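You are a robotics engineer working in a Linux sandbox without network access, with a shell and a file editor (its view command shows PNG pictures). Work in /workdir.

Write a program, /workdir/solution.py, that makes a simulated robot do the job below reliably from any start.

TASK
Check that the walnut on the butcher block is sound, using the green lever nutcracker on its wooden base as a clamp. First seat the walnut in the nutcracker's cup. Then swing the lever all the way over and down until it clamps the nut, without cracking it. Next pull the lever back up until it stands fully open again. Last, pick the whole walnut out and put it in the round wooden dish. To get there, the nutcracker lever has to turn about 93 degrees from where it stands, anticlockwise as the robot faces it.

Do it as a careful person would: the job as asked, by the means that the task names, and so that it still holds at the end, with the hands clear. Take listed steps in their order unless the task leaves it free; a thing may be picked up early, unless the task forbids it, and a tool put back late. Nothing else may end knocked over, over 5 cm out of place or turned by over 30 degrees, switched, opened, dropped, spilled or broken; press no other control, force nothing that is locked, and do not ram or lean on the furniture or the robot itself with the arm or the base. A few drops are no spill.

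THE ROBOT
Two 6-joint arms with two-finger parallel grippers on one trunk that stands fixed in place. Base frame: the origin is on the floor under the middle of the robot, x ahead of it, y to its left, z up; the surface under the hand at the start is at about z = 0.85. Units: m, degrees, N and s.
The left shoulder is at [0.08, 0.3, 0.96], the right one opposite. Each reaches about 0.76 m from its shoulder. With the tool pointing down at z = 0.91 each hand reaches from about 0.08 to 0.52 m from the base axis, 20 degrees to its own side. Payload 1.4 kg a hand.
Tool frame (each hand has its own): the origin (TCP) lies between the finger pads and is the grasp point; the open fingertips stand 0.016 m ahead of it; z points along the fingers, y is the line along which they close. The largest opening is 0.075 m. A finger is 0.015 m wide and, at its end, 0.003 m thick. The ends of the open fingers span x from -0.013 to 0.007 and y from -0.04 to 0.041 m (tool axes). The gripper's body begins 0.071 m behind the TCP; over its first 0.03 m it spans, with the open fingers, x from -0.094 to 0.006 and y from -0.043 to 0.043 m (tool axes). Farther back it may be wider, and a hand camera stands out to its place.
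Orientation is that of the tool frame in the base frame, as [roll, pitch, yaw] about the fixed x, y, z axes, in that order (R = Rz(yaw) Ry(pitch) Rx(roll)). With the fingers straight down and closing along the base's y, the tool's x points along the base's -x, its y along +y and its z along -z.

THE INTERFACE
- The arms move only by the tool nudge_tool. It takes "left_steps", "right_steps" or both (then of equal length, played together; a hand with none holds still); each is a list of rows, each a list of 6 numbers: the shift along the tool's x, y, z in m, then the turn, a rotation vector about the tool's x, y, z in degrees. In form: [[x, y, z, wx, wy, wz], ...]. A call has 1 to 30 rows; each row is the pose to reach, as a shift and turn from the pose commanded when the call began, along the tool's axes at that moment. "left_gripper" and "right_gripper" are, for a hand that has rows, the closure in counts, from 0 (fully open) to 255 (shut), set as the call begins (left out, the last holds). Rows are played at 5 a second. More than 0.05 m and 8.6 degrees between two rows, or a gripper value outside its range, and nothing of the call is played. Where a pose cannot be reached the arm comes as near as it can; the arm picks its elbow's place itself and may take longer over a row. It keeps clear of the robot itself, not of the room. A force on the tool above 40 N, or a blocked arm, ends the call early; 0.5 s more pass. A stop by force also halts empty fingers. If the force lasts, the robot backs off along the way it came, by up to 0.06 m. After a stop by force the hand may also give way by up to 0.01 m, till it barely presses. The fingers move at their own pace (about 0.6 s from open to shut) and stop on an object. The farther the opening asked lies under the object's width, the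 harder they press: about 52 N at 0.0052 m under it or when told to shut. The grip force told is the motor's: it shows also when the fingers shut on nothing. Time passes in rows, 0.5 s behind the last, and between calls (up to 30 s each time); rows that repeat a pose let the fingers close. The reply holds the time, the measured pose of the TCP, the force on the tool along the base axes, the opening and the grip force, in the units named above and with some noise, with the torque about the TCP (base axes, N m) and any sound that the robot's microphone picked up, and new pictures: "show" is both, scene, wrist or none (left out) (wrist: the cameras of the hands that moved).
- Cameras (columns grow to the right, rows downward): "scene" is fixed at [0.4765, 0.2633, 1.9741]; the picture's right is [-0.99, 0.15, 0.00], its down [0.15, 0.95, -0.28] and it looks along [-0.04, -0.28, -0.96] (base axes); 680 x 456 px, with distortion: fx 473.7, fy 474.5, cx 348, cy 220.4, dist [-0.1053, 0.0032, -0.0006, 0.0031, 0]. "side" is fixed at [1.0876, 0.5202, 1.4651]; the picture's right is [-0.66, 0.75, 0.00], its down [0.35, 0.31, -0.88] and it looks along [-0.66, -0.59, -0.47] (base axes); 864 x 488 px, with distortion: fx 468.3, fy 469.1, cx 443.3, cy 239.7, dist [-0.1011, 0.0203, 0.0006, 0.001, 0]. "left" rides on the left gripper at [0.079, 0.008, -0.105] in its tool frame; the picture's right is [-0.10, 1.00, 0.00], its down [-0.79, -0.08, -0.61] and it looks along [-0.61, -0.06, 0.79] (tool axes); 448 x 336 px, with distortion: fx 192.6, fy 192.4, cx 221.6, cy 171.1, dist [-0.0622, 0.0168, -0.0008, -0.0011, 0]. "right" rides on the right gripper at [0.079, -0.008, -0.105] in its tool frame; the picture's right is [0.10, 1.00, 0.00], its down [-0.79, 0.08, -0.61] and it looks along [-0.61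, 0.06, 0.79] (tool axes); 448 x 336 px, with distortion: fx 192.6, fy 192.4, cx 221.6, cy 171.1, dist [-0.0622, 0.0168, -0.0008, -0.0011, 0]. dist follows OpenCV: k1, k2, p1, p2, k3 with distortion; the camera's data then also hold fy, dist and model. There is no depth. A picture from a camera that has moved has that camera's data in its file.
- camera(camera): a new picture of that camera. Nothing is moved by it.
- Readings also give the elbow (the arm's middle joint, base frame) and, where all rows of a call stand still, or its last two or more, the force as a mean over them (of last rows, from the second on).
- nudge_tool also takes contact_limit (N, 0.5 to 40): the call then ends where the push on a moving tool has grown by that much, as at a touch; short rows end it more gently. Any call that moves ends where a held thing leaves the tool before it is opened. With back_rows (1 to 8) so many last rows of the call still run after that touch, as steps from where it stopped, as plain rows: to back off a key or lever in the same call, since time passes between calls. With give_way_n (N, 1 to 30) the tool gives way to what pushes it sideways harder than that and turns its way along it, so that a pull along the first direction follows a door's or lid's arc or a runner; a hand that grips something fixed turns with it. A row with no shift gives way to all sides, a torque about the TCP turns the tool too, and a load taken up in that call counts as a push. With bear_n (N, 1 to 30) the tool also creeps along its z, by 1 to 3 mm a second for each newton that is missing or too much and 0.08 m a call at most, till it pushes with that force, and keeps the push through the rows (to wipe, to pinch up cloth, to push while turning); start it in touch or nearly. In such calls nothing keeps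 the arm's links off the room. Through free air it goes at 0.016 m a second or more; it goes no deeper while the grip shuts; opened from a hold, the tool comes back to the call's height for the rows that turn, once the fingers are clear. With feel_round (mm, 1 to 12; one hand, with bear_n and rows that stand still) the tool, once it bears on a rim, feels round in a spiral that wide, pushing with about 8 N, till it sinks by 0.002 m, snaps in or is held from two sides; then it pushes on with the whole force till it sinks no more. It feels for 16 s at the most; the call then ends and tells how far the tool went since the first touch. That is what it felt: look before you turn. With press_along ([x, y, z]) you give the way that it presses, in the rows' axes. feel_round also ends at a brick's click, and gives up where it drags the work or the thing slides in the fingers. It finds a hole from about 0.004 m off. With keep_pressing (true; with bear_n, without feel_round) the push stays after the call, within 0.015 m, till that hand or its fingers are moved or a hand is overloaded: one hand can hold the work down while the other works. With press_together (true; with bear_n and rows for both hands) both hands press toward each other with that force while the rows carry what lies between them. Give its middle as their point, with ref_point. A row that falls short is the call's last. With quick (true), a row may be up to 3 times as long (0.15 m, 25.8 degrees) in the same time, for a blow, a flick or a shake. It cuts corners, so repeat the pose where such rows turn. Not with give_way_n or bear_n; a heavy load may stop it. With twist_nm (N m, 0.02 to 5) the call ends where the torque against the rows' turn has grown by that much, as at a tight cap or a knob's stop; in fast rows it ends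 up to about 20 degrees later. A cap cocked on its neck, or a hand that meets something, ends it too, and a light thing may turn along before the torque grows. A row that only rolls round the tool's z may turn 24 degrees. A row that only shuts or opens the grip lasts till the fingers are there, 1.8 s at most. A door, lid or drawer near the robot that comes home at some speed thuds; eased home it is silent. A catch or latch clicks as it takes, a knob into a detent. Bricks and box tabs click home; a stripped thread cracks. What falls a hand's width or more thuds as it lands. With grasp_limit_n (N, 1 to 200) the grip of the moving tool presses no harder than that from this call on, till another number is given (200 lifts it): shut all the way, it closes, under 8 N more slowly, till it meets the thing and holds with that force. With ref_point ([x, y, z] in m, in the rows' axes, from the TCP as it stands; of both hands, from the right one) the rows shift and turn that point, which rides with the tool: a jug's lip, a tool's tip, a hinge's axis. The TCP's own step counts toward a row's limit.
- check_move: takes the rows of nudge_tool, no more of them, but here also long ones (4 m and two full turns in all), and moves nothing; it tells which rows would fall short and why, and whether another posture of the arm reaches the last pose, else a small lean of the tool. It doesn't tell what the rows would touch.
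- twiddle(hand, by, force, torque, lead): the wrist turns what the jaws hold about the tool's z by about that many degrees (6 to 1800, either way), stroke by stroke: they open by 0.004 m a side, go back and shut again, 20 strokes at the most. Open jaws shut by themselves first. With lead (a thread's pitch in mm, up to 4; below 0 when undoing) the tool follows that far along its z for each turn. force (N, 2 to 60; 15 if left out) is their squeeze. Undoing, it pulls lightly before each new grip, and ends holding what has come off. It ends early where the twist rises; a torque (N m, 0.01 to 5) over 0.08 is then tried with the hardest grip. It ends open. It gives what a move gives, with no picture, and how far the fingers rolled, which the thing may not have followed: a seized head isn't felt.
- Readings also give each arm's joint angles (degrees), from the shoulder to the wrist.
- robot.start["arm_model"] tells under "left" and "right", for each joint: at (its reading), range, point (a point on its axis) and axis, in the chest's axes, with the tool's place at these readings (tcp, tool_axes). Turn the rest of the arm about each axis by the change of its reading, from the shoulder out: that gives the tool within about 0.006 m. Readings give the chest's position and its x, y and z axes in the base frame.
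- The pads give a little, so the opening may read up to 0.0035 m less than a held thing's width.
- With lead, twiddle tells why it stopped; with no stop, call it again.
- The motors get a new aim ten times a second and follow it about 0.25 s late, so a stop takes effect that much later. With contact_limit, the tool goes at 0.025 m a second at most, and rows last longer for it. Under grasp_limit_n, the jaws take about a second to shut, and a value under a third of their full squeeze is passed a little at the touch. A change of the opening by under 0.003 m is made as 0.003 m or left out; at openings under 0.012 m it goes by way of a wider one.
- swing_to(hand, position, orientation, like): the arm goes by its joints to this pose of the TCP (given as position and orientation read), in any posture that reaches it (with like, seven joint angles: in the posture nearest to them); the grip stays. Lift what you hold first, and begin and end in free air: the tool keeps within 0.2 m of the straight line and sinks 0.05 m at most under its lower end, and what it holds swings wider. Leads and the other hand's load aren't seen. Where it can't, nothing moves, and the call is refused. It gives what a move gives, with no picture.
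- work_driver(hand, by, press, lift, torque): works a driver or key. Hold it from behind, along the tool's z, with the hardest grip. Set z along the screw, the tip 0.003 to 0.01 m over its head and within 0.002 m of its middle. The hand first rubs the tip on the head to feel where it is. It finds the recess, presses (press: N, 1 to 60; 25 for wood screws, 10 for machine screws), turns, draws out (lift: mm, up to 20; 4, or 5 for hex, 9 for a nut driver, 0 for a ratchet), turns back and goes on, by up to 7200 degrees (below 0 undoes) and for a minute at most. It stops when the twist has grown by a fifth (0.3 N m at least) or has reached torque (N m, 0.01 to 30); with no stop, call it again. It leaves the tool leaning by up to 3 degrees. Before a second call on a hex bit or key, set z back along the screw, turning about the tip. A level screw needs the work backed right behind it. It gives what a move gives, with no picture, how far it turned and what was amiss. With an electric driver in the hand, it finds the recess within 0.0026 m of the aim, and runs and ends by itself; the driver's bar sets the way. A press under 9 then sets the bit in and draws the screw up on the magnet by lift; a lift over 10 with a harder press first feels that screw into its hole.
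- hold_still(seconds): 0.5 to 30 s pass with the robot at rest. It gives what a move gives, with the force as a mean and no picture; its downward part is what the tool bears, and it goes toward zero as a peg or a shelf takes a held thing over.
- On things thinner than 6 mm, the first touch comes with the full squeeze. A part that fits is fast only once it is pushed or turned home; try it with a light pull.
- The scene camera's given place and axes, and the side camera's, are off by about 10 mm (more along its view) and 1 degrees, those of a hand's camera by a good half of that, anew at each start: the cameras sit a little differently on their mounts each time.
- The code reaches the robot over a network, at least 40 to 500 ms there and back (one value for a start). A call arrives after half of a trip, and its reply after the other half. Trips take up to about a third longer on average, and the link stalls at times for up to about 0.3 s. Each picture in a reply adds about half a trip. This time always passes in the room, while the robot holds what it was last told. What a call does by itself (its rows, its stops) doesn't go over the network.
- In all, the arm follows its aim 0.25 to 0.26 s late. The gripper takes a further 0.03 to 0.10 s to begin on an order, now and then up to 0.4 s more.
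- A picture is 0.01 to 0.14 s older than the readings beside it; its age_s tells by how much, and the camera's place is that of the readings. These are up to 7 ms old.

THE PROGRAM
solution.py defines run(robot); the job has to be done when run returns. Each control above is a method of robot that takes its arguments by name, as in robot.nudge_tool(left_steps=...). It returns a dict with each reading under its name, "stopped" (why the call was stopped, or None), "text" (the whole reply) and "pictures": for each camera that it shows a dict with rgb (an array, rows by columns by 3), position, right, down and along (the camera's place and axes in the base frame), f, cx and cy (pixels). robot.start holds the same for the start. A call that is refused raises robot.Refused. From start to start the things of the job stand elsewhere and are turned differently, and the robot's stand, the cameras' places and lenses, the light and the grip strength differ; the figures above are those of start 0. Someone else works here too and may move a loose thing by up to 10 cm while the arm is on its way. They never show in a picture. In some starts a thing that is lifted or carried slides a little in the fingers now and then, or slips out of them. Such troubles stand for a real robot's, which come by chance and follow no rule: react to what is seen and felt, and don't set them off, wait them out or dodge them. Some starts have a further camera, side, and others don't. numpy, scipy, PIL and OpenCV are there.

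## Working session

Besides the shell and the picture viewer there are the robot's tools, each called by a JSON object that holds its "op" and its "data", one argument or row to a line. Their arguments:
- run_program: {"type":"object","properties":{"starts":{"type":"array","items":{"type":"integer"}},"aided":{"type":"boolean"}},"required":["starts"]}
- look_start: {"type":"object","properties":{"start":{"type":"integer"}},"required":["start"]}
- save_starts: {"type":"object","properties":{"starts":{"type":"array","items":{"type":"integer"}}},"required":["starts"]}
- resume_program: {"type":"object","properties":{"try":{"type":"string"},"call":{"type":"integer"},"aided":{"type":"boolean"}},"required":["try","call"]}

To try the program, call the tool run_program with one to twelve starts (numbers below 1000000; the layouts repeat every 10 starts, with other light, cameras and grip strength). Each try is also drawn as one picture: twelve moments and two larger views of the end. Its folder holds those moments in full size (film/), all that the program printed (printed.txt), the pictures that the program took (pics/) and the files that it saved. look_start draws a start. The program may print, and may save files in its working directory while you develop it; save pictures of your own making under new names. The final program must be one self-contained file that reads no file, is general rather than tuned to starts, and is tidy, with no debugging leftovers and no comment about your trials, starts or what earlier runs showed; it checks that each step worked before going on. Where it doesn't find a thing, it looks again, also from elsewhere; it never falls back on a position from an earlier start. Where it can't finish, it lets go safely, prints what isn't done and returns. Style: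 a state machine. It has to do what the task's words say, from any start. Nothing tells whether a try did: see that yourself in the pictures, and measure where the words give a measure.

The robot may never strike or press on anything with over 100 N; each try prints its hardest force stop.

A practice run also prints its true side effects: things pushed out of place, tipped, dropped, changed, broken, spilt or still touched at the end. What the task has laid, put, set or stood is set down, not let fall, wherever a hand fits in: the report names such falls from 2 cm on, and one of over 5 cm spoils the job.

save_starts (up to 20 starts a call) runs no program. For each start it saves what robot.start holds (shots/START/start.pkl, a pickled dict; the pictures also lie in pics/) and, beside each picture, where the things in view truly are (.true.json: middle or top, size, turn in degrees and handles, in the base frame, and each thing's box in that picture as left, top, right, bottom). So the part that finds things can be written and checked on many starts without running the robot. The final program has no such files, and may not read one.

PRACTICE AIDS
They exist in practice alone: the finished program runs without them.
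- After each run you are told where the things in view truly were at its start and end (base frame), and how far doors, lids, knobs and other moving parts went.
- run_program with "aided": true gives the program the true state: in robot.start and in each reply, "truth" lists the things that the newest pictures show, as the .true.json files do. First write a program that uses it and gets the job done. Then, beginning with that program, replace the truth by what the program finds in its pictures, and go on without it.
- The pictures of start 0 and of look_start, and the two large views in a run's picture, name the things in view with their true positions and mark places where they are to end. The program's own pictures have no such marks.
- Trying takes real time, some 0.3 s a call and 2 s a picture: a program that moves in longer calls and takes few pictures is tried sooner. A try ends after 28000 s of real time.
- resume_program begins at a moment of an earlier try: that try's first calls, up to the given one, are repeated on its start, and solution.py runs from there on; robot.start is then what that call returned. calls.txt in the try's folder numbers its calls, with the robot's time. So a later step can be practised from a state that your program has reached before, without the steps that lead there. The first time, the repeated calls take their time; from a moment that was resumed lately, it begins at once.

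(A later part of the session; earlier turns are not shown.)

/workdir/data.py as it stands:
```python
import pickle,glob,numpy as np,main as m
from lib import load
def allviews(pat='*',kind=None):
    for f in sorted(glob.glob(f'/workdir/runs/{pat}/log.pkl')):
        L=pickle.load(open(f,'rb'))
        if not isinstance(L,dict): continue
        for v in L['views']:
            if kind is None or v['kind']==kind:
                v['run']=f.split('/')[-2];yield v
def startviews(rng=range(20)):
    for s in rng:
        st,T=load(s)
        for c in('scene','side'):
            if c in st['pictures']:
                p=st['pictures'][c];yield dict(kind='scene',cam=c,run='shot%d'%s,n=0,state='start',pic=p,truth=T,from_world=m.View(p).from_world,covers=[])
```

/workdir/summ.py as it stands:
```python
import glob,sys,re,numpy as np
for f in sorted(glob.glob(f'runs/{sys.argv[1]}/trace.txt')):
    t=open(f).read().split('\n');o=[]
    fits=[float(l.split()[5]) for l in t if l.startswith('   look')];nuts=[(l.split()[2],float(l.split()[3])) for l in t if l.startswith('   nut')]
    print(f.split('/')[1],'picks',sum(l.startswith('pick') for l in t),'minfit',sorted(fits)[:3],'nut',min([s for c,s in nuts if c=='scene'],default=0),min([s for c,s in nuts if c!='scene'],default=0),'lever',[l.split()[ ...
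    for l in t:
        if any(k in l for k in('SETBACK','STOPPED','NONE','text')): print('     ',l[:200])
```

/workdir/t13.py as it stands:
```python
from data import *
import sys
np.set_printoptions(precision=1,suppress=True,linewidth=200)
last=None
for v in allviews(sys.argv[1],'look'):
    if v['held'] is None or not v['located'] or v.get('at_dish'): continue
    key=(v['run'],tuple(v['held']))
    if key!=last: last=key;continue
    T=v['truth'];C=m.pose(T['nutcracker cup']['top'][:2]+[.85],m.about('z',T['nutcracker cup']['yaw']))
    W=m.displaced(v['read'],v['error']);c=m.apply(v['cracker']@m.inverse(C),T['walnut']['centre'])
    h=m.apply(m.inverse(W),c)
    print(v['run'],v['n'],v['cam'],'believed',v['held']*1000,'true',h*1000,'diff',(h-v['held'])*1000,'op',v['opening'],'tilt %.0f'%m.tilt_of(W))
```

```bash
cd /workdir && cat src/d_arm.py
```

```text
# ---------------------------------------------------------------- the room and the arms

def box_distance(points, xs, ys, zs):
    low, high = np.array([xs, ys, zs]).T
    beyond = np.maximum(low - points, points - high)
    return np.linalg.norm(np.maximum(beyond, 0), axis=-1) + np.minimum(beyond.max(-1), 0)


def rod_distance(points, start, end, radius):
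    along = np.subtract(end, start)
    part = np.clip((points - start) @ along / (along @ along), 0, 1)
    return np.linalg.norm(points - start - part[..., None] * along, axis=-1) - radius


class Room:
    """What is believed about the table: the nutcracker's frame, its lever, the dish, the nut,
    and the decoys, places that looked like the nut from afar but not from near."""

    def __init__(self):
        self.cracker = self.dish = self.nut = None
        self.lever, self.decoys = LEVER_OPEN, []

    def move_cracker(self, frame):
        """Believe in a new frame for the nutcracker; a nut that lies on it goes along."""
        if self.nut is not None and self.floor(self.nut) >= TABLE + BOARD_TOP:
            self.nut = apply(frame, self.on_cracker(self.nut))
        self.cracker = frame

    def reject_nut(self):
        self.decoys.append(self.nut)
        self.nut = None

    def cracker_parts(self):
        return base_parts() + lever_parts(self.lever)

    def on_cracker(self, points):
        return apply(inverse(self.cracker), points)

    def floor(self, points):
        """Height of the surface on which a nut would lie at these places."""
        x, y, _ = np.moveaxis(self.on_cracker(points), -1, 0)
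        height = np.where((x > BOARD_X[0]) & (x < BOARD_X[1]) & (abs(y) < BOARD_Y[1]), BOARD_TOP, 0.0)
        height = np.where((abs(x) < CUP_X[1]) & (abs(y) < CUP_Y[1]), CUP_FLOOR, height)
        return TABLE + np.where(self.from_dish(points) < DISH_RADIUS, DISH_FLOOR, height)

    def from_dish(self, points):
        if self.dish is None:
            return np.full(np.shape(points)[:-1], 1.0)
        return np.linalg.norm(np.asarray(points)[..., :2] - self.dish[:2], axis=-1)

    def in_cup(self, point):
        return np.abs(self.on_cracker(point)[:2]).max() < 0.022

    def in_dish(self, point):
        return self.from_dish(point) < DISH_RADIUS - NUT_RADIUS

    def resting(self, points):
        """The middles of nuts that lie at these places."""
        return points * (1, 1, 0) + (self.floor(points) + NUT_RADIUS)[..., None] * UP

    def free(self, points):
        """Where a nut could lie: not on the dish's rim, the cup's wall or the posts."""
        own = self.on_cracker(points)
        metal = box_distance(own, (POSTS[0][0], CUP_X[1]), CUP_Y, (-1, 1))
        return (np.abs(self.from_dish(points) - 0.08) > 0.012) & ((metal > 0.008) | (np.abs(own[:, :2]).max(1) < 0.02))

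    def gap(self, balls, with_lever=True):
        """The least distance of the balls from the table, the nutcracker and the dish."""
        if self.cracker is None:
            return (balls[..., 2] - TABLE - balls[..., 3]).min(-1)
        points = self.on_cracker(balls[..., :3])
        profile = np.stack([self.from_dish(balls[..., :3]), points[..., 2]], -1)
        gaps = [points[..., 2], box_distance(points, BOARD_X, BOARD_Y, (-1, BOARD_TOP)),
                box_distance(points, CUP_X, CUP_Y, (-1, CUP_RIM)), box_distance(points, *POSTS),
                rod_distance(profile, (0, DISH_FLOOR), (DISH_FLOOR_RADIUS, DISH_FLOOR), 0),
                rod_distance(profile, (DISH_FLOOR_RADIUS, DISH_FLOOR), (DISH_RADIUS, DISH_RIM), 0.002)]
        if with_lever:
            points = apply(inverse(lever_frame(self.lever)), points)
            gaps += [box_distance(points, *LEVER_BAR), box_distance(points, *LEVER_JAW),
                     rod_distance(points, *LEVER_CRANK), rod_distance(points, *LEVER_HANDLE)]
        return (np.minimum.reduce(gaps) - balls[..., 3]).min(-1)


class Kinematics:
    """One arm's joints, for whole lists of poses at a time."""

    def __init__(self, start, side):
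        model = start["arm_model"][side]
        chest = pose(start["chest position"], np.array(start["chest axes"], float).T)
        used = np.linalg.norm(model["axis"], axis=1) > 0.5
        self.rest, self.limits = np.radians(model["at"])[used], np.radians(model["range"])[used]
        self.points = apply(chest, model["point"])[used]
        axes = (np.array(model["axis"]) @ chest[:3, :3].T)[used]
        self.axes = axes / np.linalg.norm(axes, axis=1, keepdims=True)
        self.tool = chest @ pose(model["tcp"], turn(turn_vector(np.array(model["tool_axes"]).T)))

    def forward(self, angles):
        """Tool poses, and each joint's point and axis."""
        frames = np.tile(np.eye(4), (len(angles), 1, 1))
        points, axes = [], []
        for point, axis, change in zip(self.points, self.axes, (angles - self.rest).T):
            points.append(frames[:, :3, :3] @ point + frames[:, :3, 3])
            axes.append(frames[:, :3, :3] @ axis)
            step = np.tile(np.eye(4), (len(angles), 1, 1))
            step[:, :3, :3] = turn(np.outer(change, axis))
            step[:, :3, 3] = point - step[:, :3, :3] @ point
            frames = frames @ step
        return frames @ self.tool, np.stack(points, 1), np.stack(axes, 1)

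    def solve(self, poses):
        """For each pose: degrees left to the nearest joint limit (below 0 if out of reach),
        the elbow's bend, and balls that cover the wrist and the forearm."""
        angles = np.tile(self.rest, (len(poses), 1))
        for _ in range(30):
            tools, points, axes = self.forward(angles)
            miss = np.c_[poses[:, :3, 3] - tools[:, :3, 3],
                         0.2 * turn_vector(poses[:, :3, :3] @ tools[:, :3, :3].transpose(0, 2, 1))]
            if np.abs(miss).max() < 2e-4:
                break
            slopes = np.concatenate([np.cross(axes, tools[:, None, :3, 3] - points), 0.2 * axes], -1)
            step = np.linalg.solve(slopes @ slopes.transpose(0, 2, 1) + 1e-4 * np.eye(6), slopes @ miss[..., None])[..., 0]
            angles = np.clip(angles + step / np.maximum(1, np.abs(step).max(1, keepdims=True) / 0.4), *self.limits.T)
        spare = np.degrees(np.minimum(angles - self.limits[:, 0], self.limits[:, 1] - angles).min(1))
        motor = axes[:, 4] * np.sign(self.axes[4, 0])
        balls = [(points[:, 4] + out * motor, 0.032) for out in (0, 0.035)]
        balls += [(points[:, 3] + part * (points[:, 2] - points[:, 3]), 0.045) for part in np.linspace(0, 1, 6)]
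        balls = np.stack([np.c_[centre, np.full(len(poses), radius)] for centre, radius in balls], 1)
        return np.where(np.abs(miss).max(1) < 1e-3, spare, -1), np.degrees(angles[:, 2]), balls


class Arm:
    """One arm. Its methods take true poses; error is the true pose less the one that is read."""

    def __init__(self, robot, side, room):
        self.robot, self.side, self.room = robot, side, room
        self.sign = 1 if side == "left" else -1
        self.kinematics = Kinematics(robot.start, side)
        self.reply = robot.start
        self.command, self.command_known = self.read(), True
        self.error, self.doubt = np.zeros(6), spread((0.025, 0.025, 0.012), 3.5)
        self.located = False
        self.mount = None
        self.held = None
        self.parked = False

    def read(self):
        return pose(self.reply[self.side + "_position"], about("xyz", self.reply[self.side + "_orientation"]))

    def where(self):
        return displaced(self.read(), self.error)

    @property
    def opening(self):
        return self.reply[self.side + "_opening"]

    def holds_nut(self):
        return 0.02 < self.opening < 0.042 and self.reply[self.side + "_gripper_force"] > 3

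    # -- moving

    def play(self, commands, **options):
        """Send the motors through these poses."""
        self.parked = False
        for first in range(0, len(commands), 30):
            part, before = commands[first:first + 30], self.read()
            steps = [inverse(self.command) @ command for command in part]
            rows = [np.r_[step[:3, 3], np.degrees(turn_vector(step[:3, :3]))].tolist() for step in steps]
            self.reply = self.robot.nudge_tool(**{self.side + "_steps": rows}, show="none", **options)
            moved = difference(self.read(), before)
            growth = min(1, 0.0005 + (2.5 * np.linalg.norm(moved[:3]) + 0.4 * np.linalg.norm(moved[3:])) ** 2)
            self.doubt = self.doubt + growth * (spread((0.016, 0.016, 0.007), 2.5) - self.doubt * self.located)
            if self.reply["stopped"] or "out of reach" in self.reply["text"]:
                self.command, self.command_known = self.read(), False
                raise Setback(f"the {self.side} arm fell short: {self.reply['stopped'] or 'out of reach'}")
            self.command = part[-1]
        if self.held is not None and not self.holds_nut():
            raise Setback("the walnut slipped out of the fingers")

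    def follow(self, poses, step=0.02):
        """Move along straight lines through these true poses."""
        corners = [self.command] + [displaced(target, -self.error) for target in poses]
        self.play([row for a, b in zip(corners, corners[1:]) if not np.allclose(a, b)
                   for row in between(a, b, step)])

    def settle(self, target, tolerance, tries=4):
        """Bring the tool onto a pose nearby, leading the command as far as the joints' friction asks."""
        aim = displaced(target, -self.error)
        for _ in range(tries):
            miss = difference(aim, self.read())
            if (np.abs(miss[:3]) < tolerance).all() and np.linalg.norm(miss[3:]) < 0.03:
                break
            miss[:3] *= np.abs(miss[:3]) > 0.5 * np.asarray(tolerance)
            lead = difference(displaced(self.command, miss), aim)
            lead /= max(1, np.linalg.norm(lead[:3]) / 0.016, np.linalg.norm(lead[3:]) / 0.06)
            rows = between(self.command, displaced(aim, lead), 0.008, 3)
            self.play(rows + rows[-1:])
        return np.linalg.norm(aim[:3, 3] - self.read()[:3, 3])

    def lower(self, target):
        """From above, line up over a pose and come straight down onto it."""
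        self.settle(shifted(target, 0.02 * UP), (0.002, 0.002, 0.008))
        self.follow([target], 0.005)
        self.settle(target, 0.0018, 3)

    def rise(self):
        above = shifted(self.where(), HOVER * UP)
        self.follow([above], 0.008)
        self.settle(above, 0.003, 2)

    def set_fingers(self, opening, force=200):
        closure = int(round(255 * (1 - opening / MAX_OPENING)))
        self.play([self.command] * (3 if opening else 6), **{self.side + "_gripper": closure, "grasp_limit_n": force})

    # -- planning

    def hand_gap(self, poses, balls, with_lever=True):
        """For each true pose, the gap between the room and these balls that ride with the tool."""
        placed = np.tile(balls, (len(poses), 1, 1))
        placed[..., :3] = balls[:, :3] @ poses[:, :3, :3].transpose(0, 2, 1) + poses[:, None, :3, 3]
        return self.room.gap(placed, with_lever)

    def assess(self, poses, balls, with_lever=True):
        """For each true pose: degrees left to a joint limit, the elbow's bend, and the gap to the room."""
        spare, elbow, arm = self.kinematics.solve(np.array([displaced(p, -self.error) for p in poses]))
        arm[..., :3] += self.error[:3]
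        return spare, elbow, np.minimum(self.room.gap(arm, with_lever), self.hand_gap(poses, balls, with_lever))

    def best_grip(self, centre, hold, opening, wanted_tilt=None):
        """The best pose that has the tool's point hold at centre, and its worth (below 0: none fits)."""
        reach = centre - self.kinematics.points[0]
        straight = np.degrees(np.arctan2(reach[1], reach[0]))
        aside, tilt = box(range(-70, 71, 5), range(20, 61, 4), [0])[:, :2].T
        poses = np.array([pose(centre - axes @ hold, axes) for axes in map(pointing, straight + aside, tilt)])
        balls = hand_balls(opening)
        low, high = (self.assess(np.array([shifted(p, up * UP) for p in poses]), balls) for up in (0, HOVER))
        spare, elbow, gap = np.minimum(low, high)
        clear = self.hand_gap(poses, balls[balls[:, 3] > 0])
        worth = (1000 * np.minimum(clear, 0.02) + 0.25 * np.minimum(elbow, 50) + 0.2 * np.minimum(spare, 20)
                 - 0.03 * np.abs(aside) - (0.1 * tilt if wanted_tilt is None else 0.5 * np.abs(tilt - wanted_tilt)))
        worth[(spare < 3) | (elbow < 28) | (gap < 0.004)] = -1
        return poses[worth.argmax()], worth.max()

    def balls(self):
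        """The hand, fingertips and all, and what it holds."""
        balls = hand_balls(self.opening)
        balls[:, 3] = np.maximum(balls[:, 3], 0.001)
        return balls if self.held is None else np.vstack([balls, np.r_[self.held, NUT_RADIUS + 0.002]])

    def vantage(self, grip):
        """A pose near the grip that is well clear of everything and has the work in view."""
        shifts = box((0, -0.025, -0.05), (0, 0.025, -0.025, 0.05, -0.05), (0.04, 0.055, 0.07))
        poses = np.array([shifted(grip, shift) for shift in shifts])
        spare, elbow, gap = self.assess(poses, self.balls())
        worth = np.minimum(gap, 0.045) - 0.15 * np.linalg.norm(shifts, axis=1) - (spare < 4) - (elbow < 30)
        return poses[worth.argmax()]

    def travel(self, target, step=0.025):
        """Go to a pose by the shortest of a set of detours that keeps clear of the room."""
        start, balls = self.where(), self.balls()
        detours = box((0, -0.04, -0.08, -0.13), (0, 0.05, -0.05), (0, 0.025, 0.06))
        routes = [[start, shifted(start, a), shifted(target, b), target] for a in detours for b in detours]
        routes.sort(key=lambda route: np.linalg.norm(np.diff([p[:3, 3] for p in route], axis=0), axis=1).sum())
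        _, _, end_gaps = self.assess(np.array([start, target]), balls)
        known = {}

        def free(a, b):
            key = a.tobytes() + b.tobytes()
            if key not in known:
                poses = np.array(between(a, b, 0.015, 8))
                spare, elbow, gap = self.assess(poses, balls)
                away = [np.linalg.norm(poses[:, :3, 3] - end[:3, 3], axis=1) for end in (start, target)]
                wanted = np.minimum(0.02, np.minimum(*[g - 0.003 + 0.15 * d for g, d in zip(end_gaps, away)]))
                known[key] = (gap >= wanted).all() and (spare >= 0).all() and (elbow > 18).all()
            return known[key]

        for route in routes:
            if free(*route[:2]) and free(*route[2:]) and free(*route[1:3]):
                self.follow(route[1:], step)
                if self.settle(target, 0.008, 2) > 0.012:
                    raise Setback(f"the {self.side} arm did not get where it was sent")
                return
        raise Setback(f"the {self.side} arm has no free way")

    def park_pose(self, out=0.40):
        return pose((0.26, self.sign * out, TABLE + 0.15), pointing(self.sign * 20, 20))

    def park(self):
        """Go out of the fixed cameras' way; there a command that was lost track of is set anew."""
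        if not self.parked:
            self.travel(self.park_pose(), 0.035)
            if not self.command_known:
                self.command, self.command_known = self.read(), True
                angles = Rotation.from_matrix(self.command[:3, :3]).as_euler("xyz", degrees=True)
                self.reply = self.robot.swing_to(hand=self.side, position=self.command[:3, 3].tolist(),
                                                 orientation=angles.tolist())
            self.parked = True

    # -- seeing

    def picture(self):
        return self.robot.camera(camera=self.side)["pictures"][self.side]

    def calibrate_mount(self):
        """Find from the fingers' outline how the camera truly sits on the hand."""
        view = View(self.picture())
        given = inverse(inverse(self.read()) @ inverse(view.from_world))
        change, _, count, share = fit_outline(view, finger_parts(self.opening),
                                              lambda c: pose(c[:3], turn(c[3:])) @ given,
                                              spread((0.004, 0.004, 0.008), 0.5))
        self.mount = pose(change[:3], turn(change[3:])) @ given
        return count > 60 and share > 0.75

    def view(self):
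        """A new picture once the arm has come to rest, placed by what is believed about the hand."""
        self.play([self.command] * 2)
        view = View(self.picture())
        view.from_world = self.mount @ inverse(self.where())
        view.covers = [apply(self.mount, vertices) for _, vertices in finger_parts(self.opening)]
        return view

    def look_round(self):
        """From the parked place, a picture of the table, taken from over its near edge."""
        self.travel(pose((0.3, self.sign * 0.22, TABLE + 0.19), pointing(-self.sign * 25, 18)), 0.035)
        view = self.view()
        self.park()
        return view

    def locate(self, view, by_dish=False):
        """Correct the hand's pose and its view by the nutcracker or the dish; False if that does not show."""
        room, read = self.room, self.read()
        parts, frame = (dish_parts(), pose(room.dish)) if by_dish else (room.cracker_parts(), room.cracker)

        def fit(prior):
            return fit_outline(view, parts,
                               lambda c: self.mount @ inverse(displaced(read, self.error + c)) @ frame, prior)

        nut = room.nut if self.held is None else apply(self.where(), self.held)
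        view.covers.append(apply(view.from_world, ball(nut, 0.024)))
        change, doubt, count, share = fit(self.doubt)
        if share < 0.7:
            wider = fit(self.doubt + spread(0.01, 2))
            if wider[3] > share + 0.2:
                change, doubt, count, share = wider
        view.covers.pop()
        if count <= 25 or share <= 0.5:
            return False
        self.located = True
        self.error, self.doubt = self.error + change, doubt + spread(0.0006, 0.25)
        view.from_world = self.mount @ inverse(self.where())
        return True

    def see_nut(self):
        """The walnut's middle as the hand's camera shows it now, if it is near its believed place."""
        room, view = self.room, self.view()
        self.locate(view, room.in_dish(room.nut))
        seen = find_nut(view, room, NUT_PLAIN, room.nut)
        return find_nut(view, room, NUT_LIKELY, room.nut, 0.015) if seen is None else seen

    def sight_nut(self):
        """Bring the walnut's believed place into line with a new picture; False if it is not there.

        A small miss is shared between that place and the hand's pose, by how sure each is."""
        room, seen = self.room, self.see_nut()
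        if seen is None:
            return False
        sideways = across(seen - (self.where() @ inverse(self.mount))[:3, 3])
        rows = sideways @ np.c_[np.eye(3), np.cross(np.eye(3), seen - self.where()[:3, 3]).T, -np.eye(3)]
        prior = np.diag([0] * 6 + [0.004, 0.004, 0.001]) ** 2
        prior[:6, :6] = self.doubt
        miss = sideways @ (room.nut - seen)
        weighed = np.linalg.solve(rows @ prior @ rows.T + 0.001 ** 2 * np.eye(2), miss)
        if miss @ weighed > 9:
            room.nut = room.resting(seen)
        else:
            change = prior @ rows.T @ weighed
            self.error, room.nut = self.error + change[:6], room.resting(room.nut + change[6:])
        return True
```

```bash
cd /workdir && cat src/e_job.py
```

```text
# ---------------------------------------------------------------- the job

# Where the walnut's middle sits in the tool's frame: for a steep grip, for a slanting one that
# takes it to the cup, and for one with the fingertips just over the cup's rim.
STEEP_HOLD, SLANT_HOLD, CUP_HOLD = np.array([(-0.001, 0, 0.008), (0.003, 0, 0.0055), (0.0025, 0, 0.012)])
FLAT_OPENING, CUP_OPENING = 0.06, 0.05
NUT_GRIP, HANDLE_GRIP, CLAMP_LAG = 25, 8, 18
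NEARLY_OPEN = LEVER_OPEN - 2.5
MAX_STEPS, MAX_SETBACKS = 90, 10


class Job:
    """The state machine: each state is a method that returns the next one, or None at the end.

    prepare -> survey -> decide -> pick -> place -> survey
                                -> take_handle -> clamp -> reopen -> survey
                                -> finish
    A setback in any state leads to recover, and too many of them to give_up."""

    def __init__(self, robot):
        self.robot, self.room = robot, Room()
        self.arms = [Arm(robot, side, self.room) for side in ("left", "right")]
        self.arm, self.target, self.handle_grip = self.arms[0], None, None
        self.clamped, self.failed = False, None

    def run(self):
        state, setbacks = self.prepare, 0
        for _ in range(MAX_STEPS):
            try:
                state = state()
            except (Setback, self.robot.Refused) as trouble:
                print(f"{state.__name__}: {trouble}")
                self.failed, state, setbacks = state, self.recover, setbacks + 1
            if state is None:
                return
            if setbacks > MAX_SETBACKS:
                break
        self.give_up()

    # -- looking round and deciding

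    def prepare(self):
        """Lift the hands off the table and learn how their cameras sit."""
        for arm in self.arms:
            if not arm.parked:
                calibrated = arm.calibrate_mount()
                arm.follow([shifted(arm.where(), (TABLE + 0.125 - arm.where()[2, 3]) * UP)])
                if not calibrated:
                    arm.calibrate_mount()
                arm.follow([arm.park_pose()], 0.035)
                arm.parked = True
        return self.survey

    def fixed_view(self, camera):
        return View(self.robot.camera(camera=camera)["pictures"][camera])

    def views(self):
        """Pictures of the whole table, the best viewpoint first."""
        yield self.fixed_view("scene")
        for arm in self.arms:
            if arm.held is None:
                yield arm.look_round()
        if "side" in self.robot.start["pictures"]:
            yield self.fixed_view("side")

    def spot_nut(self, view):
        """Whether the walnut's place is known after this view.

        A faint likeness is worth a closer look, unless such looks were in vain or the place is known."""
        room = self.room
        hopeful = room.nut is None and len(room.decoys) < 2 and not view.on_hand
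        nut = find_nut(view, room, NUT_FAINT if hopeful else NUT_PLAIN)
        if nut is not None:
            room.nut = room.resting(nut)
        return room.nut is not None

    def survey(self):
        """Find the nutcracker and the dish anew, and the walnut unless a hand holds it."""
        room, missing = self.room, {"nutcracker", "dish", "walnut"}
        for arm in self.arms:
            arm.park()
        for view in self.views():
            cracker = find_cracker(view, room.lever)
            if cracker is None:
                continue
            if "nutcracker" in missing:
                room.move_cracker(cracker)
                missing.remove("nutcracker")
            view.from_world = view.from_world @ cracker @ inverse(room.cracker)
            dish = find_dish(view, room.cracker) if "dish" in missing else None
            if dish is not None:
                room.dish = dish
                missing.remove("dish")
            if "walnut" in missing and (self.arm.held is not None or self.spot_nut(view)):
                missing.remove("walnut")
            if not missing:
                return self.decide
        room.decoys = []
        raise Setback("not found: " + ", ".join(sorted(missing)))

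    def goal(self):
        return self.room.resting(self.room.dish if self.clamped else apply(self.room.cracker, (0.003, 0, 0)))

    def relay(self):
        """The place on the board where one arm leaves the walnut for the other."""
        return self.room.resting(apply(self.room.cracker, (0.11, 0, 0)))

    def decide(self):
        room = self.room
        if self.arm.held is not None:
            return self.carry_on
        if room.lever < NEARLY_OPEN or room.in_cup(room.nut) and not self.clamped:
            return self.take_handle
        if self.clamped and room.in_dish(room.nut):
            return self.finish
        return self.pick

    def finish(self):
        print("Done: the walnut was clamped, the lever stands open and the walnut lies in the dish.")

    # -- moving the walnut

    def grip_at(self, arm, centre, hold=None, tilt=None):
        in_cup = self.room.in_cup(centre)
        if hold is None:
            hold = CUP_HOLD if in_cup else STEEP_HOLD if tilt is None else SLANT_HOLD
        return arm.best_grip(centre, hold, CUP_OPENING if in_cup else FLAT_OPENING, tilt)

    def choose_carrier(self):
        """The arm that takes the walnut and where to: its goal, or the board for the other arm."""
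        nut, goal, relay = self.room.nut, self.goal(), self.relay()
        left, right = ([self.grip_at(arm, place)[1] for place in (nut, goal, relay)] for arm in self.arms)
        plans = []
        for arm, own, other in zip(self.arms, (left, right), (right, left)):
            plans.append((min(own[0], own[1]), arm, goal))
            if np.linalg.norm(relay - nut) > 0.04:
                plans.append((0.8 * min(own[0], own[2], other[2], other[1]), arm, relay))
        worth, arm, target = max(plans, key=lambda plan: plan[0])
        if worth < 0:
            self.room.reject_nut()
            raise Setback("the walnut or its goal is out of reach")
        return arm, target

    def overview(self, arm):
        """Let a parked arm get its bearings from a safe distance, and read the lever's angle in its picture."""
        room, self.arm = self.room, arm
        for aside, distance, tilt in ((10, 0.14, 52), (30, 0.18, 40)):
            heading = -arm.sign * aside - 15 * (arm.sign > 0)
            place = room.cracker[:3, 3] + about("z", heading) @ (-distance, 0, 0.16)
            arm.travel(pose(place, pointing(heading, tilt)), 0.035)
            view = arm.view()
            if arm.locate(view):
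                angle = find_lever(view, room.cracker, room.lever)
                if angle is not None and abs(angle - room.lever) > 2:
                    room.lever = min(angle, LEVER_OPEN)
                return
        raise Setback(f"the nutcracker does not show in the {arm.side} hand's camera")

    def find_nut_from(self, *vantages):
        for vantage in vantages:
            self.arm.travel(vantage)
            if self.arm.sight_nut():
                return
        self.room.reject_nut()
        raise Setback("the walnut is not where it was")

    def pick(self):
        """For the cup, take the walnut at the tilt it will be set down with, or it would roll there."""
        room = self.room
        arm, self.target = self.choose_carrier()
        self.overview(arm)
        if room.lever < NEARLY_OPEN:
            raise Setback(f"the lever stands at {room.lever:.0f} degrees, not fully open")
        before = room.nut
        arm.set_fingers(CUP_OPENING if room.in_cup(before) else FLAT_OPENING)
        grip, _ = self.grip_at(arm, before)
        vantages = [arm.vantage(shifted(grip, lift * UP)) for lift in (0, 0.05)]
        self.find_nut_from(*vantages)
        tilt = tilt_of(self.grip_at(arm, self.target)[0]) if room.in_cup(self.target) else None
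        grip, worth = self.grip_at(arm, room.nut, tilt=tilt)
        hold = apply(inverse(grip), room.nut)
        for _ in range(3):
            if worth < 0 or np.linalg.norm(room.nut - before) > 0.04 or room.in_cup(room.nut) != room.in_cup(before):
                raise Setback("the walnut has moved")
            self.find_nut_from(shifted(grip, HOVER * UP), vantages[0])
            grip = shifted(grip, room.nut - apply(grip, hold))
            if np.linalg.norm(difference(shifted(grip, HOVER * UP), arm.where())[:3]) < 0.012:
                break
        else:
            raise Setback("the walnut keeps moving")
        arm.lower(grip)
        arm.set_fingers(0, NUT_GRIP)
        if not arm.holds_nut():
            room.reject_nut()
            raise Setback("the fingers missed the walnut")
        room.decoys = []
        arm.held = apply(inverse(arm.where()), room.nut) * (1, 0, 1)
        arm.rise()
        return self.place

    def carry_on(self):
        """With the walnut still in the hand after a new survey, aim anew."""
        self.target = self.goal() if self.grip_at(self.arm, self.goal())[1] >= 0 else self.relay()
        self.overview(self.arm)
        return self.place

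    def place(self):
        room, arm = self.room, self.arm
        in_dish, located = room.in_dish(self.target), room.floor(self.target) == TABLE
        grip, worth = self.grip_at(arm, self.target, None if room.in_cup(self.target) else arm.held)
        if worth < 0:
            raise Setback("there is no room for the hand where the walnut has to go")
        grip = shifted(grip, (self.target - apply(grip, arm.held)) * (1, 1, 0) + 0.003 * in_dish * UP)
        vantage = arm.vantage(grip)
        for stop in (vantage, shifted(grip, HOVER * UP)):
            arm.travel(stop, 0.015)
            located |= arm.locate(arm.view(), in_dish)
            if not located:
                raise Setback(f"the {'dish' if in_dish else 'nutcracker'} is not where it was")
        arm.lower(grip)
        arm.held, room.nut = None, self.target
        arm.set_fingers(arm.opening + 0.014)
        arm.rise()
        seen = arm.see_nut()
        arm.travel(vantage, 0.015)
        room.nut = arm.see_nut() if seen is None else seen
        if room.nut is None:
            raise Setback("the walnut did not stay where it was set down")
        return self.survey

    # -- working the lever

    def handle_pose(self, angle, grip):
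        return self.room.cracker @ lever_frame(angle) @ grip

    def lever_angle(self):
        """The lever's angle as told by the hand that holds it."""
        point = apply(self.arm.where() @ inverse(self.handle_grip), HANDLE)
        x, _, z = self.room.on_cracker(point) - HINGE
        return np.degrees(np.arctan2(z, x) - np.arctan2(HANDLE[2], HANDLE[0]))

    def holds_handle(self):
        return 0.015 < self.arm.opening < 0.035

    def choose_handle_grip(self):
        """The arm, and its pose in the lever's frame, that can best follow the whole swing."""
        plans, angles = [], np.arange(LEVER_ON_NUT - 21, LEVER_OPEN + 8, 7)
        for arm, side, slant in itertools.product(self.arms, (-1, 1), (0, 6, 12, 18)):
            square = np.array([(-1, 0, 0), (0, 0, side), (0, side, 0)]).T
            axes = about("y", -HANDLE_SLANT) @ square @ about("y", -slant)
            grip = pose(HANDLE + 0.004 * axes[:, 2], axes)
            poses = np.array([self.handle_pose(angle, grip) for angle in angles])
            spare, elbow, gap = arm.assess(poses, hand_balls(0.03), with_lever=False)
            tightest = min(spare.min(), elbow.min() - 15, 1000 * gap[angles >= LEVER_ON_NUT].min(), 20)
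            plans.append((tightest + 0.1 * min(elbow.min(), 60) - 0.1 * slant, arm, grip))
        worth, arm, grip = max(plans, key=lambda plan: plan[0])
        if worth < 0:
            raise Setback("no arm can follow the lever")
        return arm, grip

    def swing(self, to, step=3.0):
        count = int(np.ceil(abs(to - self.room.lever) / step))
        angles = np.linspace(self.room.lever, to, count + 1)[1:]
        self.arm.follow([self.handle_pose(angle, self.handle_grip) for angle in angles])
        self.room.lever = to
        if not self.holds_handle():
            raise Setback("the handle slipped out of the fingers")

    def take_handle(self):
        room = self.room
        arm, grip = self.choose_handle_grip()
        self.overview(arm)
        arm.set_fingers(MAX_OPENING)
        at = self.handle_pose(room.lever, grip)
        before = shifted(at, -0.06 * at[:3, 2])
        arm.travel(before)
        arm.settle(before, 0.003, 2)
        cracker = find_cracker(self.fixed_view("scene"), room.lever)
        if cracker is not None and np.linalg.norm(cracker[:3, 3] - room.cracker[:3, 3]) > 0.015:
            raise Setback("the nutcracker has moved")
        self.handle_grip = grip
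        arm.follow([at], 0.012)
        arm.settle(at, 0.003, 2)
        arm.set_fingers(0, HANDLE_GRIP)
        if not self.holds_handle():
            raise Setback("the fingers missed the handle")
        return self.clamp if room.in_cup(room.nut) and not self.clamped else self.reopen

    def lean_on_stop(self, way, lag, limit):
        """Swing on in small steps till the lever trails the command by lag; False if it passes limit first."""
        while way * (self.lever_angle() - limit) < 0:
            if way * (self.room.lever - self.lever_angle()) >= lag:
                return True
            self.swing(self.room.lever + 2 * way, 1.0)
        return False

    def clamp(self):
        """The arm is a soft spring: a command that leads the handle by CLAMP_LAG presses with some 8 N."""
        self.swing(LEVER_ON_NUT + 8)
        if not self.lean_on_stop(-1, CLAMP_LAG, LEVER_ON_NUT - 6):
            self.room.nut = None
            raise Setback("the lever met no walnut")
        self.arm.play([self.arm.command] * 4)
        if self.lever_angle() > LEVER_ON_NUT + 8:
            raise Setback(f"the lever stopped at {self.lever_angle():.0f} degrees, above the walnut")
        self.clamped = True
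        return self.reopen

    def reopen(self):
        self.swing(LEVER_OPEN - 4)
        self.swing(LEVER_OPEN + 4, 1.0)
        if not self.lean_on_stop(1, 3, LEVER_OPEN + 7) or self.lever_angle() < LEVER_OPEN - 7:
            raise Setback("the lever did not come to its open stop")
        self.swing(self.lever_angle() + 1, 1.0)
        self.let_go_of_handle(LEVER_OPEN)
        return self.survey

    def let_go_of_handle(self, angle):
        self.room.lever, self.handle_grip = min(angle, LEVER_OPEN), None
        self.arm.set_fingers(MAX_OPENING)
        here = self.arm.where()
        self.arm.follow([shifted(here, -0.06 * here[:3, 2])], 0.015)

    # -- setbacks

    def recover(self):
        if self.failed == self.prepare:
            return self.prepare
        if self.failed == self.clamp and self.holds_handle():
            self.room.lever = self.lever_angle()
            return self.reopen
        self.get_clear()
        return self.survey

    def get_clear(self):
        """Let go of all but a walnut that is held well, and lift a hand that is low."""
        arm = self.arm
        if self.handle_grip is not None:
            self.let_go_of_handle(self.lever_angle())
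        if arm.held is not None and not arm.holds_nut():
            arm.held = self.room.nut = None
        if arm.where()[2, 3] < TABLE + 0.05:
            if arm.held is None:
                arm.set_fingers(CUP_OPENING)
            arm.rise()

    def put_back(self):
        if self.arm.held is not None:
            self.target = self.room.nut
            self.place()

    def give_up(self):
        """Let go of the handle, put a held walnut back where it came from, clear the hands and report."""
        room = self.room
        for step in (self.get_clear, self.put_back, *(arm.park for arm in self.arms)):
            try:
                step()
            except (Setback, self.robot.Refused) as trouble:
                print(f"{step.__name__}: {trouble}")
        lying = room.nut is not None and self.arm.held is None
        steps = {"seat the walnut in the cup": self.clamped or lying and room.in_cup(room.nut),
                 "clamp it": self.clamped,
                 "open the lever again": self.clamped and room.lever >= NEARLY_OPEN,
                 "put the walnut in the dish": self.clamped and lying and room.in_dish(room.nut)}
        print("Not done: " + ("; ".join(step for step, done in steps.items() if not done) or "the last check") + ".")


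def run(robot):
    Job(robot).run()
```

```bash
cd /workdir && cat modes.py dev_solution.py wrap.py; cat modes.txt; python summ.py '015_*'
```

```text
# development only: faults put into the program's beliefs or hand, to exercise its recoveries
import fcntl, numpy as np, wrap
def pop():
    with open('/workdir/modes.txt','r+') as f:
        fcntl.flock(f,fcntl.LOCK_EX);L=f.read().split();f.seek(0);f.truncate();f.write(' '.join(L[1:]))
    return L[0] if L else 'none'
def once(obj,name,when,do):
    f=getattr(obj,name);st={'n':0}
    def g(self,*a,**k):
        st['n']+=1
        if st['n']==when: wrap.say('   FAULT',name);do(self)
        return f(self,*a,**k)
    g.__name__=name;setattr(obj,name,g)
def patch(m,rb):
    mode=pop();print('mode',mode);wrap.say('mode',mode);J=m.Job
    for mode in mode.split('+'):
        name,_,k=mode.partition(':');k=int(k or 1)
        if name=='blind':
            fv=J.fixed_view
            def blind(self,camera,fv=fv):
                v=fv(self,camera)
                if camera=='scene': p=dict(rb.pic);p['rgb']=p['rgb']*0+60;v=m.View(p)
                return v
            J.fixed_view=blind
        if name=='nut':
            def do(j): j.room.nut=j.room.resting(j.room.nut+[0.04*np.sign(.5-j.room.nut[0]),0.06,0])
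            once(J,'pick',k,do)
        if name=='nutsmall':
            def do(j): j.room.nut=j.room.resting(j.room.nut+[0.015*np.sign(.5-j.room.nut[0]),0.02,0])
            once(J,'pick',k,do)
        if name=='decoy':
            def do(j): j.room.nut=j.room.resting(np.array([.45,-.1,0]) if j.room.nut[1]>0 else np.array([.45,.3,0]))
            once(J,'pick',k,do)
        if name=='dish':
            def do(j):
                d=np.array([0.03*np.sign(.55-j.room.dish[0]),-0.075,0]);j.room.dish=j.room.dish+d;j.target=j.target+d
            once(J,'place',k,do)
        if name=='cracker':
            def do(j):
                d=np.array([-0.03,0.07,0]);j.room.cracker=m.shifted(j.room.cracker,d);j.target=j.target+d
            once(J,'place',k,do)
        if name=='empty':
            def do(j): j.room.nut=j.goal()
            once(J,'decide',1,do)
        if name=='slip':
            tr=m.Arm.travel;st={'n':0}
            def travel(a,t,*x,k=k,st=st,tr=tr):
                tr(a,t,*x)
                if a.held is not None:
                    st['n']+=1
                    if st['n']==k:
                        wrap.say('   FAULT slip');a.play([a.command]*3,**{a.side+'_gripper':90})
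            m.Arm.travel=travel
        if name=='halfopen':
            def do(j):
                j.swing(60);raise m.Setback('test stop')
            once(J,'reopen',1,do)
        if name=='giveup':
            def do(j):
                m.MAX_SETBACKS=0;raise m.Setback('test stop')
            once(J,'place',k,do)
        if name=='stop':
            def do(j):
                a=j.arm;a.command,a.command_known=a.read(),False;raise m.Setback('test stop')
            once(J,'place',k,do)
def run(robot): wrap.run(robot,patch)
import sys; sys.path.insert(0,'/workdir'); import modes
def run(robot): modes.run(robot)
# development wrapper: records what the program sees, optionally stubs finders with the truth
import sys, pickle, time, numpy as np
sys.path.insert(0,'/workdir')
import main as m
np.set_printoptions(precision=4,suppress=True,linewidth=170)
U=np.r_[[1000]*3,[57.3]*3]
def say(*a):
    with open('trace.txt','a') as f: print(*a,file=f)
class Rec:
    def __init__(s,robot):
        s._r=robot;s.start=robot.start;s.Refused=robot.Refused;s.truth={};s.note(robot.start);s.n=0;s.clock=0;s.state='';s.views=[];s.pic=None;s.calls=[]
    def note(s,r):
        for x in r.get('truth') or []: s.truth[x['name']]=x
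    def __getattr__(s,name):
        f=getattr(s._r,name)
        def g(**k):
            r=f(**k);s.n+=1;s.note(r);s.clock=r.get('clock',s.clock)
            if name=='camera': s.pic=r['pictures'][k['camera']];s.cam=k['camera']
            s.calls.append((s.n,s.state,name,k,{a:b for a,b in r.items() if a!='pictures'}))
            if r.get('stopped') : say('   STOPPED',r['stopped'])
            if 'ound' in r.get('text','') and name!='camera': say('   text',s.n,[l for l in r['text'].split('\n') if 'ound' in l])
            return r
        return g
def run(robot,patch=None):
    rb=Rec(robot)
    def keep(kind,view,**k):
        rb.views.append(dict(kind=kind,state=rb.state,n=rb.n,cam=rb.cam,pic=rb.pic,from_world=view.from_world.copy(),covers=view.covers,truth=dict(rb.truth),**k))
    fo=m.fit_outline;fits=[]
    def fo2(*x):
        r=fo(*x);fits.append('%d %.2f'%r[2:]);return r
    m.fit_outline=fo2
    ro=m.roundness
    def ro2(view,c):
        r=ro(view,c);view.match=r.max();return r
    m.roundness=ro2
    look=m.Arm.locate
    def look2(a,v,at_dish=False):
        e0,d0=a.error.copy(),a.doubt.copy();nut=None if a.room.nut is None else a.room.nut.copy();fits.clear()
        ok=look(a,v,at_dish)
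        say('   look',rb.n,a.side,'fit',' | '.join(fits),'' if ok else 'LOST','err',(a.error*U).round(1),'sd',(np.sqrt(np.diag(a.doubt))*U).round(1))
        keep('look',v,at_dish=at_dish,located=ok,read=a.read(),error0=e0,doubt0=d0,error=a.error.copy(),doubt=a.doubt.copy(),mount=a.mount,opening=a.opening,held=a.held,nut=nut,cracker=a.room.cracker,lever=a.room.lever,dish=a.room.dish)
        return ok
    m.Arm.locate=look2
    settle=m.Arm.settle
    def settle2(a,t,*x,**k):
        n=rb.n;r=settle(a,t,*x,**k)
        if rb.n>n: say('   settle',rb.n,'calls',rb.n-n,'miss',(m.difference(t,a.where())*U).round(1),'lead',(m.difference(a.command,a.read())*U).round(1)[:3],'F',a.reply[a.side+'_force'],'op',a.opening,'nut',rb.truth.get('walnut',{}).get('centre'))
        return r
    m.Arm.settle=settle2
    lean=m.Job.lean_on_stop
    def lean2(j,*x):
        r=lean(j,*x);a=j.arm;say('   lean cmd %.1f is %.1f'%(j.room.lever,j.lever_angle()),r,a.reply[a.side+'_force'],a.opening,a.reply[a.side+'_joint angles']);return r
    m.Job.lean_on_stop=lean2
    fc=m.find_cracker
    def fc2(view,lever):
        w0=view.from_world.copy();r=fc(view,lever);T=rb.truth
        keep('scene',view,found=r,from_world0=w0,lever=lever)
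        if r is None: say('   cracker NONE',rb.cam)
        elif 'nutcracker cup' in T:
            c=T['nutcracker cup'];say('   cracker',rb.n,rb.cam,(m.difference(r,m.pose(c['top'][:2]+[m.TABLE],m.about('z',c['yaw'])))*U).round(1)[[0,1,5]])
        else: say('   cracker',rb.n,rb.cam,r[:2,3])
        return r
    m.find_cracker=fc2
    def totrue(room,p):
        c=rb.truth['nutcracker cup'];return m.apply(m.pose(c['top'][:2]+[m.TABLE],m.about('z',c['yaw'])),room.on_cracker(p))
    fn=m.find_nut
    def fn2(view,room,*x,**k):
        r=fn(view,room,*x,**k)
        say('   nut',rb.n,rb.cam,'%.2f'%getattr(view,'match',0),r,'' if r is None or 'walnut' not in rb.truth else ((totrue(room,r)-rb.truth['walnut']['centre'])*1000).round(1))
        if rb.views and rb.views[-1]['n']==rb.n: rb.views[-1]['seen']=r
        return r
    m.find_nut=fn2
    sn=m.Arm.sight_nut
    def sn2(a):
        r=sn(a)
        if r: say('   sight err',(a.error*U).round(1),'nut',a.room.nut,'' if 'walnut' not in rb.truth else ((totrue(a.room,a.room.nut)-rb.truth['walnut']['centre'])*1000).round(1))
        return r
    m.Arm.sight_nut=sn2
    fl=m.find_lever
    def fl2(*x):
        r=fl(*x);say('   lever seen',r);return r
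    m.find_lever=fl2
    for name in [n for n in('prepare','survey','carry_on','decide','pick','place','take_handle','clamp','reopen','recover','finish','give_up') if hasattr(m.Job,n)]:
        def mk(f,name):
            def g(self):
                rb.state=name;say('%s call %d t=%.1f'%(name,rb.n,rb.clock),'nut',self.room.nut,'true',rb.truth.get('walnut',{}).get('centre'),'lever',rb.truth.get('nutcracker lever',{}).get('now'))
                try: return f(self)
                except m.Setback as e: say('   SETBACK',e);raise
            g.__name__=name;return g
        setattr(m.Job,name,mk(getattr(m.Job,name),name))
    if patch: patch(m,rb)
    try: m.run(rb)
    finally:
        pickle.dump(dict(start=robot.start,views=rb.views,calls=rb.calls),open('log.pkl','wb'))
015_start1050 picks 3 minfit [0.46, 0.47, 0.47] nut 0.7 0.81 lever ['95.0', '95.0', '94.8', '95.0'] ['-16.0/2.1', '101.0/97.2']
015_start121 picks 2 minfit [0.58, 0.59, 0.62] nut 0.86 0.83 lever ['94.9', '94.9', '95.0'] ['-16.0/2.2', '101.0/96.3']
015_start2061 picks 3 minfit [0.58, 0.6, 0.65] nut 0.81 0.85 lever ['94.9', '94.9', '94.9', '94.9'] ['-16.0/2.4', '101.0/96.8']
015_start43 picks 3 minfit [0.51, 0.52, 0.53] nut 0.6 0.78 lever ['94.9', '95.0', '94.9', '95.0'] ['-18.0/1.2', '101.0/96.6']
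015_start44 picks 3 minfit [0.6, 0.69, 0.7] nut 0.78 0.86 lever ['94.9', '95.0', '94.9', '94.9'] ['-18.0/0.8', '99.0/95.1']
015_start48 picks 3 minfit [0.6, 0.61, 0.66] nut 0.76 0.85 lever ['94.9', '94.9', '94.8', '94.9'] ['-18.0/0.3', '99.0/95.3']
```

```bash
cd /workdir && grep -h "lean cmd" runs/015_*/trace.txt | cut -c1-110; python t28.py '015_*'; python t13.py '015_*'; ls runs | tail -8; ls runs/015_start43
```

```text
   lean cmd -16.0 is 2.1 True [0.7, -0.1, 5.6] 0.0232 [56.6, 72.3, 0.0, 62.9, -56.1, 131.4, -96.2]
   lean cmd 101.0 is 97.2 True [4.6, 4.4, 2.2] 0.0222 [29.8, 12.5, 0.0, 122.0, -67.2, 121.0, 3.2]
   lean cmd -16.0 is 2.2 True [-3.9, -3.9, 9.0] 0.022 [50.2, 61.6, 0.0, 90.1, -80.7, 131.0, -98.9]
   lean cmd 101.0 is 96.3 True [5.3, 5.2, 3.0] 0.0218 [13.2, -0.8, 0.0, 129.3, -56.4, 102.3, 11.6]
   lean cmd -16.0 is 2.4 True [-2.7, -5.1, 8.0] 0.0221 [50.7, 62.4, 0.0, 88.9, -81.0, 133.2, -99.4]
   lean cmd 101.0 is 96.8 True [4.9, 5.2, 1.1] 0.0218 [14.2, -0.1, 0.0, 128.8, -56.3, 104.6, 11.1]
   lean cmd -18.0 is 1.2 True [-3.9, -2.7, 8.6] 0.024 [53.0, 64.4, 0.0, 83.3, -68.1, 124.6, -101.4]
   lean cmd 101.0 is 96.6 True [2.6, 4.1, 3.0] 0.023 [21.0, 6.7, 0.0, 128.4, -65.9, 109.4, 5.9]
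   lean cmd -18.0 is 0.8 True [-9.0, -9.0, 9.6] 0.0238 [55.6, 70.8, 0.0, 66.4, -51.6, 127.0, -96.6]
   lean cmd 99.0 is 95.1 True [1.7, 5.0, 0.9] 0.0222 [28.5, 11.5, 0.0, 121.5, -60.2, 118.4, 3.9]
   lean cmd -18.0 is 0.3 True [-3.0, -4.2, 8.0] 0.0238 [55.9, 72.6, 0.0, 62.9, -50.6, 129.9, -95.6]
   lean cmd 99.0 is 95.3 True [3.9, 6.0, 0.8] 0.0223 [29.7, 12.8, 0.0, 120.7, -62.1, 122.5, 3.4]
art1050 pick tilt 47 hd   0 op 34 nut t  0>  2 | place tilt 44 hd -72 F   2  [-3. -5. 40.] y  94 t  1 -> [-2. -3. 37.] y  95 t  0
tart121 pick tilt 44 hd -13 op 28 nut t  0>  1 | place tilt 52 hd -57 F  -0  [ 3.  1. 38.] y  33 t  7 -> [ 1.  0. 37.] y  33 t  0
art2061 pick tilt 45 hd -12 op 28 nut t  0>  1 | place tilt 53 hd -58 F   0  [ 2. -2. 40.] y  32 t  8 -> [ 0. -3. 37.] y  32 t  0
start43 pick tilt 46 hd  -2 op 33 nut t  0>  0 | place tilt 48 hd -66 F  -0  [ 4.  0. 42.] y  76 t  1 -> [ 4.  0. 37.] y  76 t  0
start44 pick tilt 42 hd -18 op 33 nut t  0>  0 | place tilt 42 hd -71 F   1  [ 4. -1. 41.] y  71 t  1 -> [ 5.  0. 37.] y  72 t  0
start48 pick tilt 46 hd -29 op 30 nut t  0>  3 | place tilt 44 hd -70 F  -2  [ 2.  1. 43.] y 179 t  3 -> [ 3. -1. 37.] y 179 t  0
015_start1050 94 left believed [ 1.7 -0.  11.3] true [ 2.7 -0.8  7.2] diff [ 1.  -0.8 -4.1] op 0.035 tilt 23
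015_start121 30 left believed [ 2.5 -0.   4.1] true [4.9 0.9 4.4] diff [2.4 0.9 0.2] op 0.0284 tilt 56
015_start2061 29 left believed [ 1.7 -0.   4.6] true [2.1 0.7 6.6] diff [0.3 0.7 2.1] op 0.0282 tilt 56
015_start2061 99 left believed [ 3.2 -0.  11.4] true [ 3.7  0.5 11.4] diff [0.6 0.5 0. ] op 0.0285 tilt 40
015_start43 30 left believed [ 2.2 -0.   4.3] true [3.6 0.5 4.6] diff [1.4 0.5 0.3] op 0.0333 tilt 48
015_start43 98 left believed [ 4.1 -0.  12.9] true [ 8.3 -3.3  5.4] diff [ 4.2 -3.3 -7.5] op 0.032 tilt 31
015_start44 29 left believed [ 3.2 -0.   4. ] true [ 2.3 -0.7  4.9] diff [-0.9 -0.7  1. ] op 0.0328 tilt 45
015_start44 96 left believed [ 2.6 -0.  12.2] true [ 5.4 -0.3  8.6] diff [ 2.8 -0.3 -3.5] op 0.033 tilt 27
015_start48 31 left believed [ 0.6 -0.   3.7] true [-0.5 -0.9  4.7] diff [-1.1 -0.9  1. ] op 0.0302 tilt 45
015_start48 97 left believed [-1.1 -0.   9.5] true [-1.7 -0.4  9.2] diff [-0.6 -0.4 -0.3] op 0.0302 tilt 19
014_start47
014_start48
015_start1050
015_start121
015_start2061
015_start43
015_start44
015_start48
calls.txt
film
film.png
log.pkl
pics
printed.txt
solution.py
trace.txt
```

```bash
cd /workdir && echo "nut:1 nutsmall:1 decoy:1 slip:1 slip:2 empty" > modes.txt; cat solution.py; sed -n 1,30p summ.py
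```

```text
import sys; sys.path.insert(0,'/workdir'); import modes
def run(robot): modes.run(robot)
import glob,sys,re,numpy as np
for f in sorted(glob.glob(f'runs/{sys.argv[1]}/trace.txt')):
    t=open(f).read().split('\n');o=[]
    fits=[float(l.split()[5]) for l in t if l.startswith('   look')];nuts=[(l.split()[2],float(l.split()[3])) for l in t if l.startswith('   nut')]
    print(f.split('/')[1],'picks',sum(l.startswith('pick') for l in t),'minfit',sorted(fits)[:3],'nut',min([s for c,s in nuts if c=='scene'],default=0),min([s for c,s in nuts if c!='scene'],default=0),'lever',[l.split()[2][:4] for l in t if 'lever seen' in l],[l.split()[2]+'/'+l.split()[4] for l in t if 'lean' in l])
    for l in t:
        if any(k in l for k in('SETBACK','STOPPED','NONE','text')): print('     ',l[:200])
```

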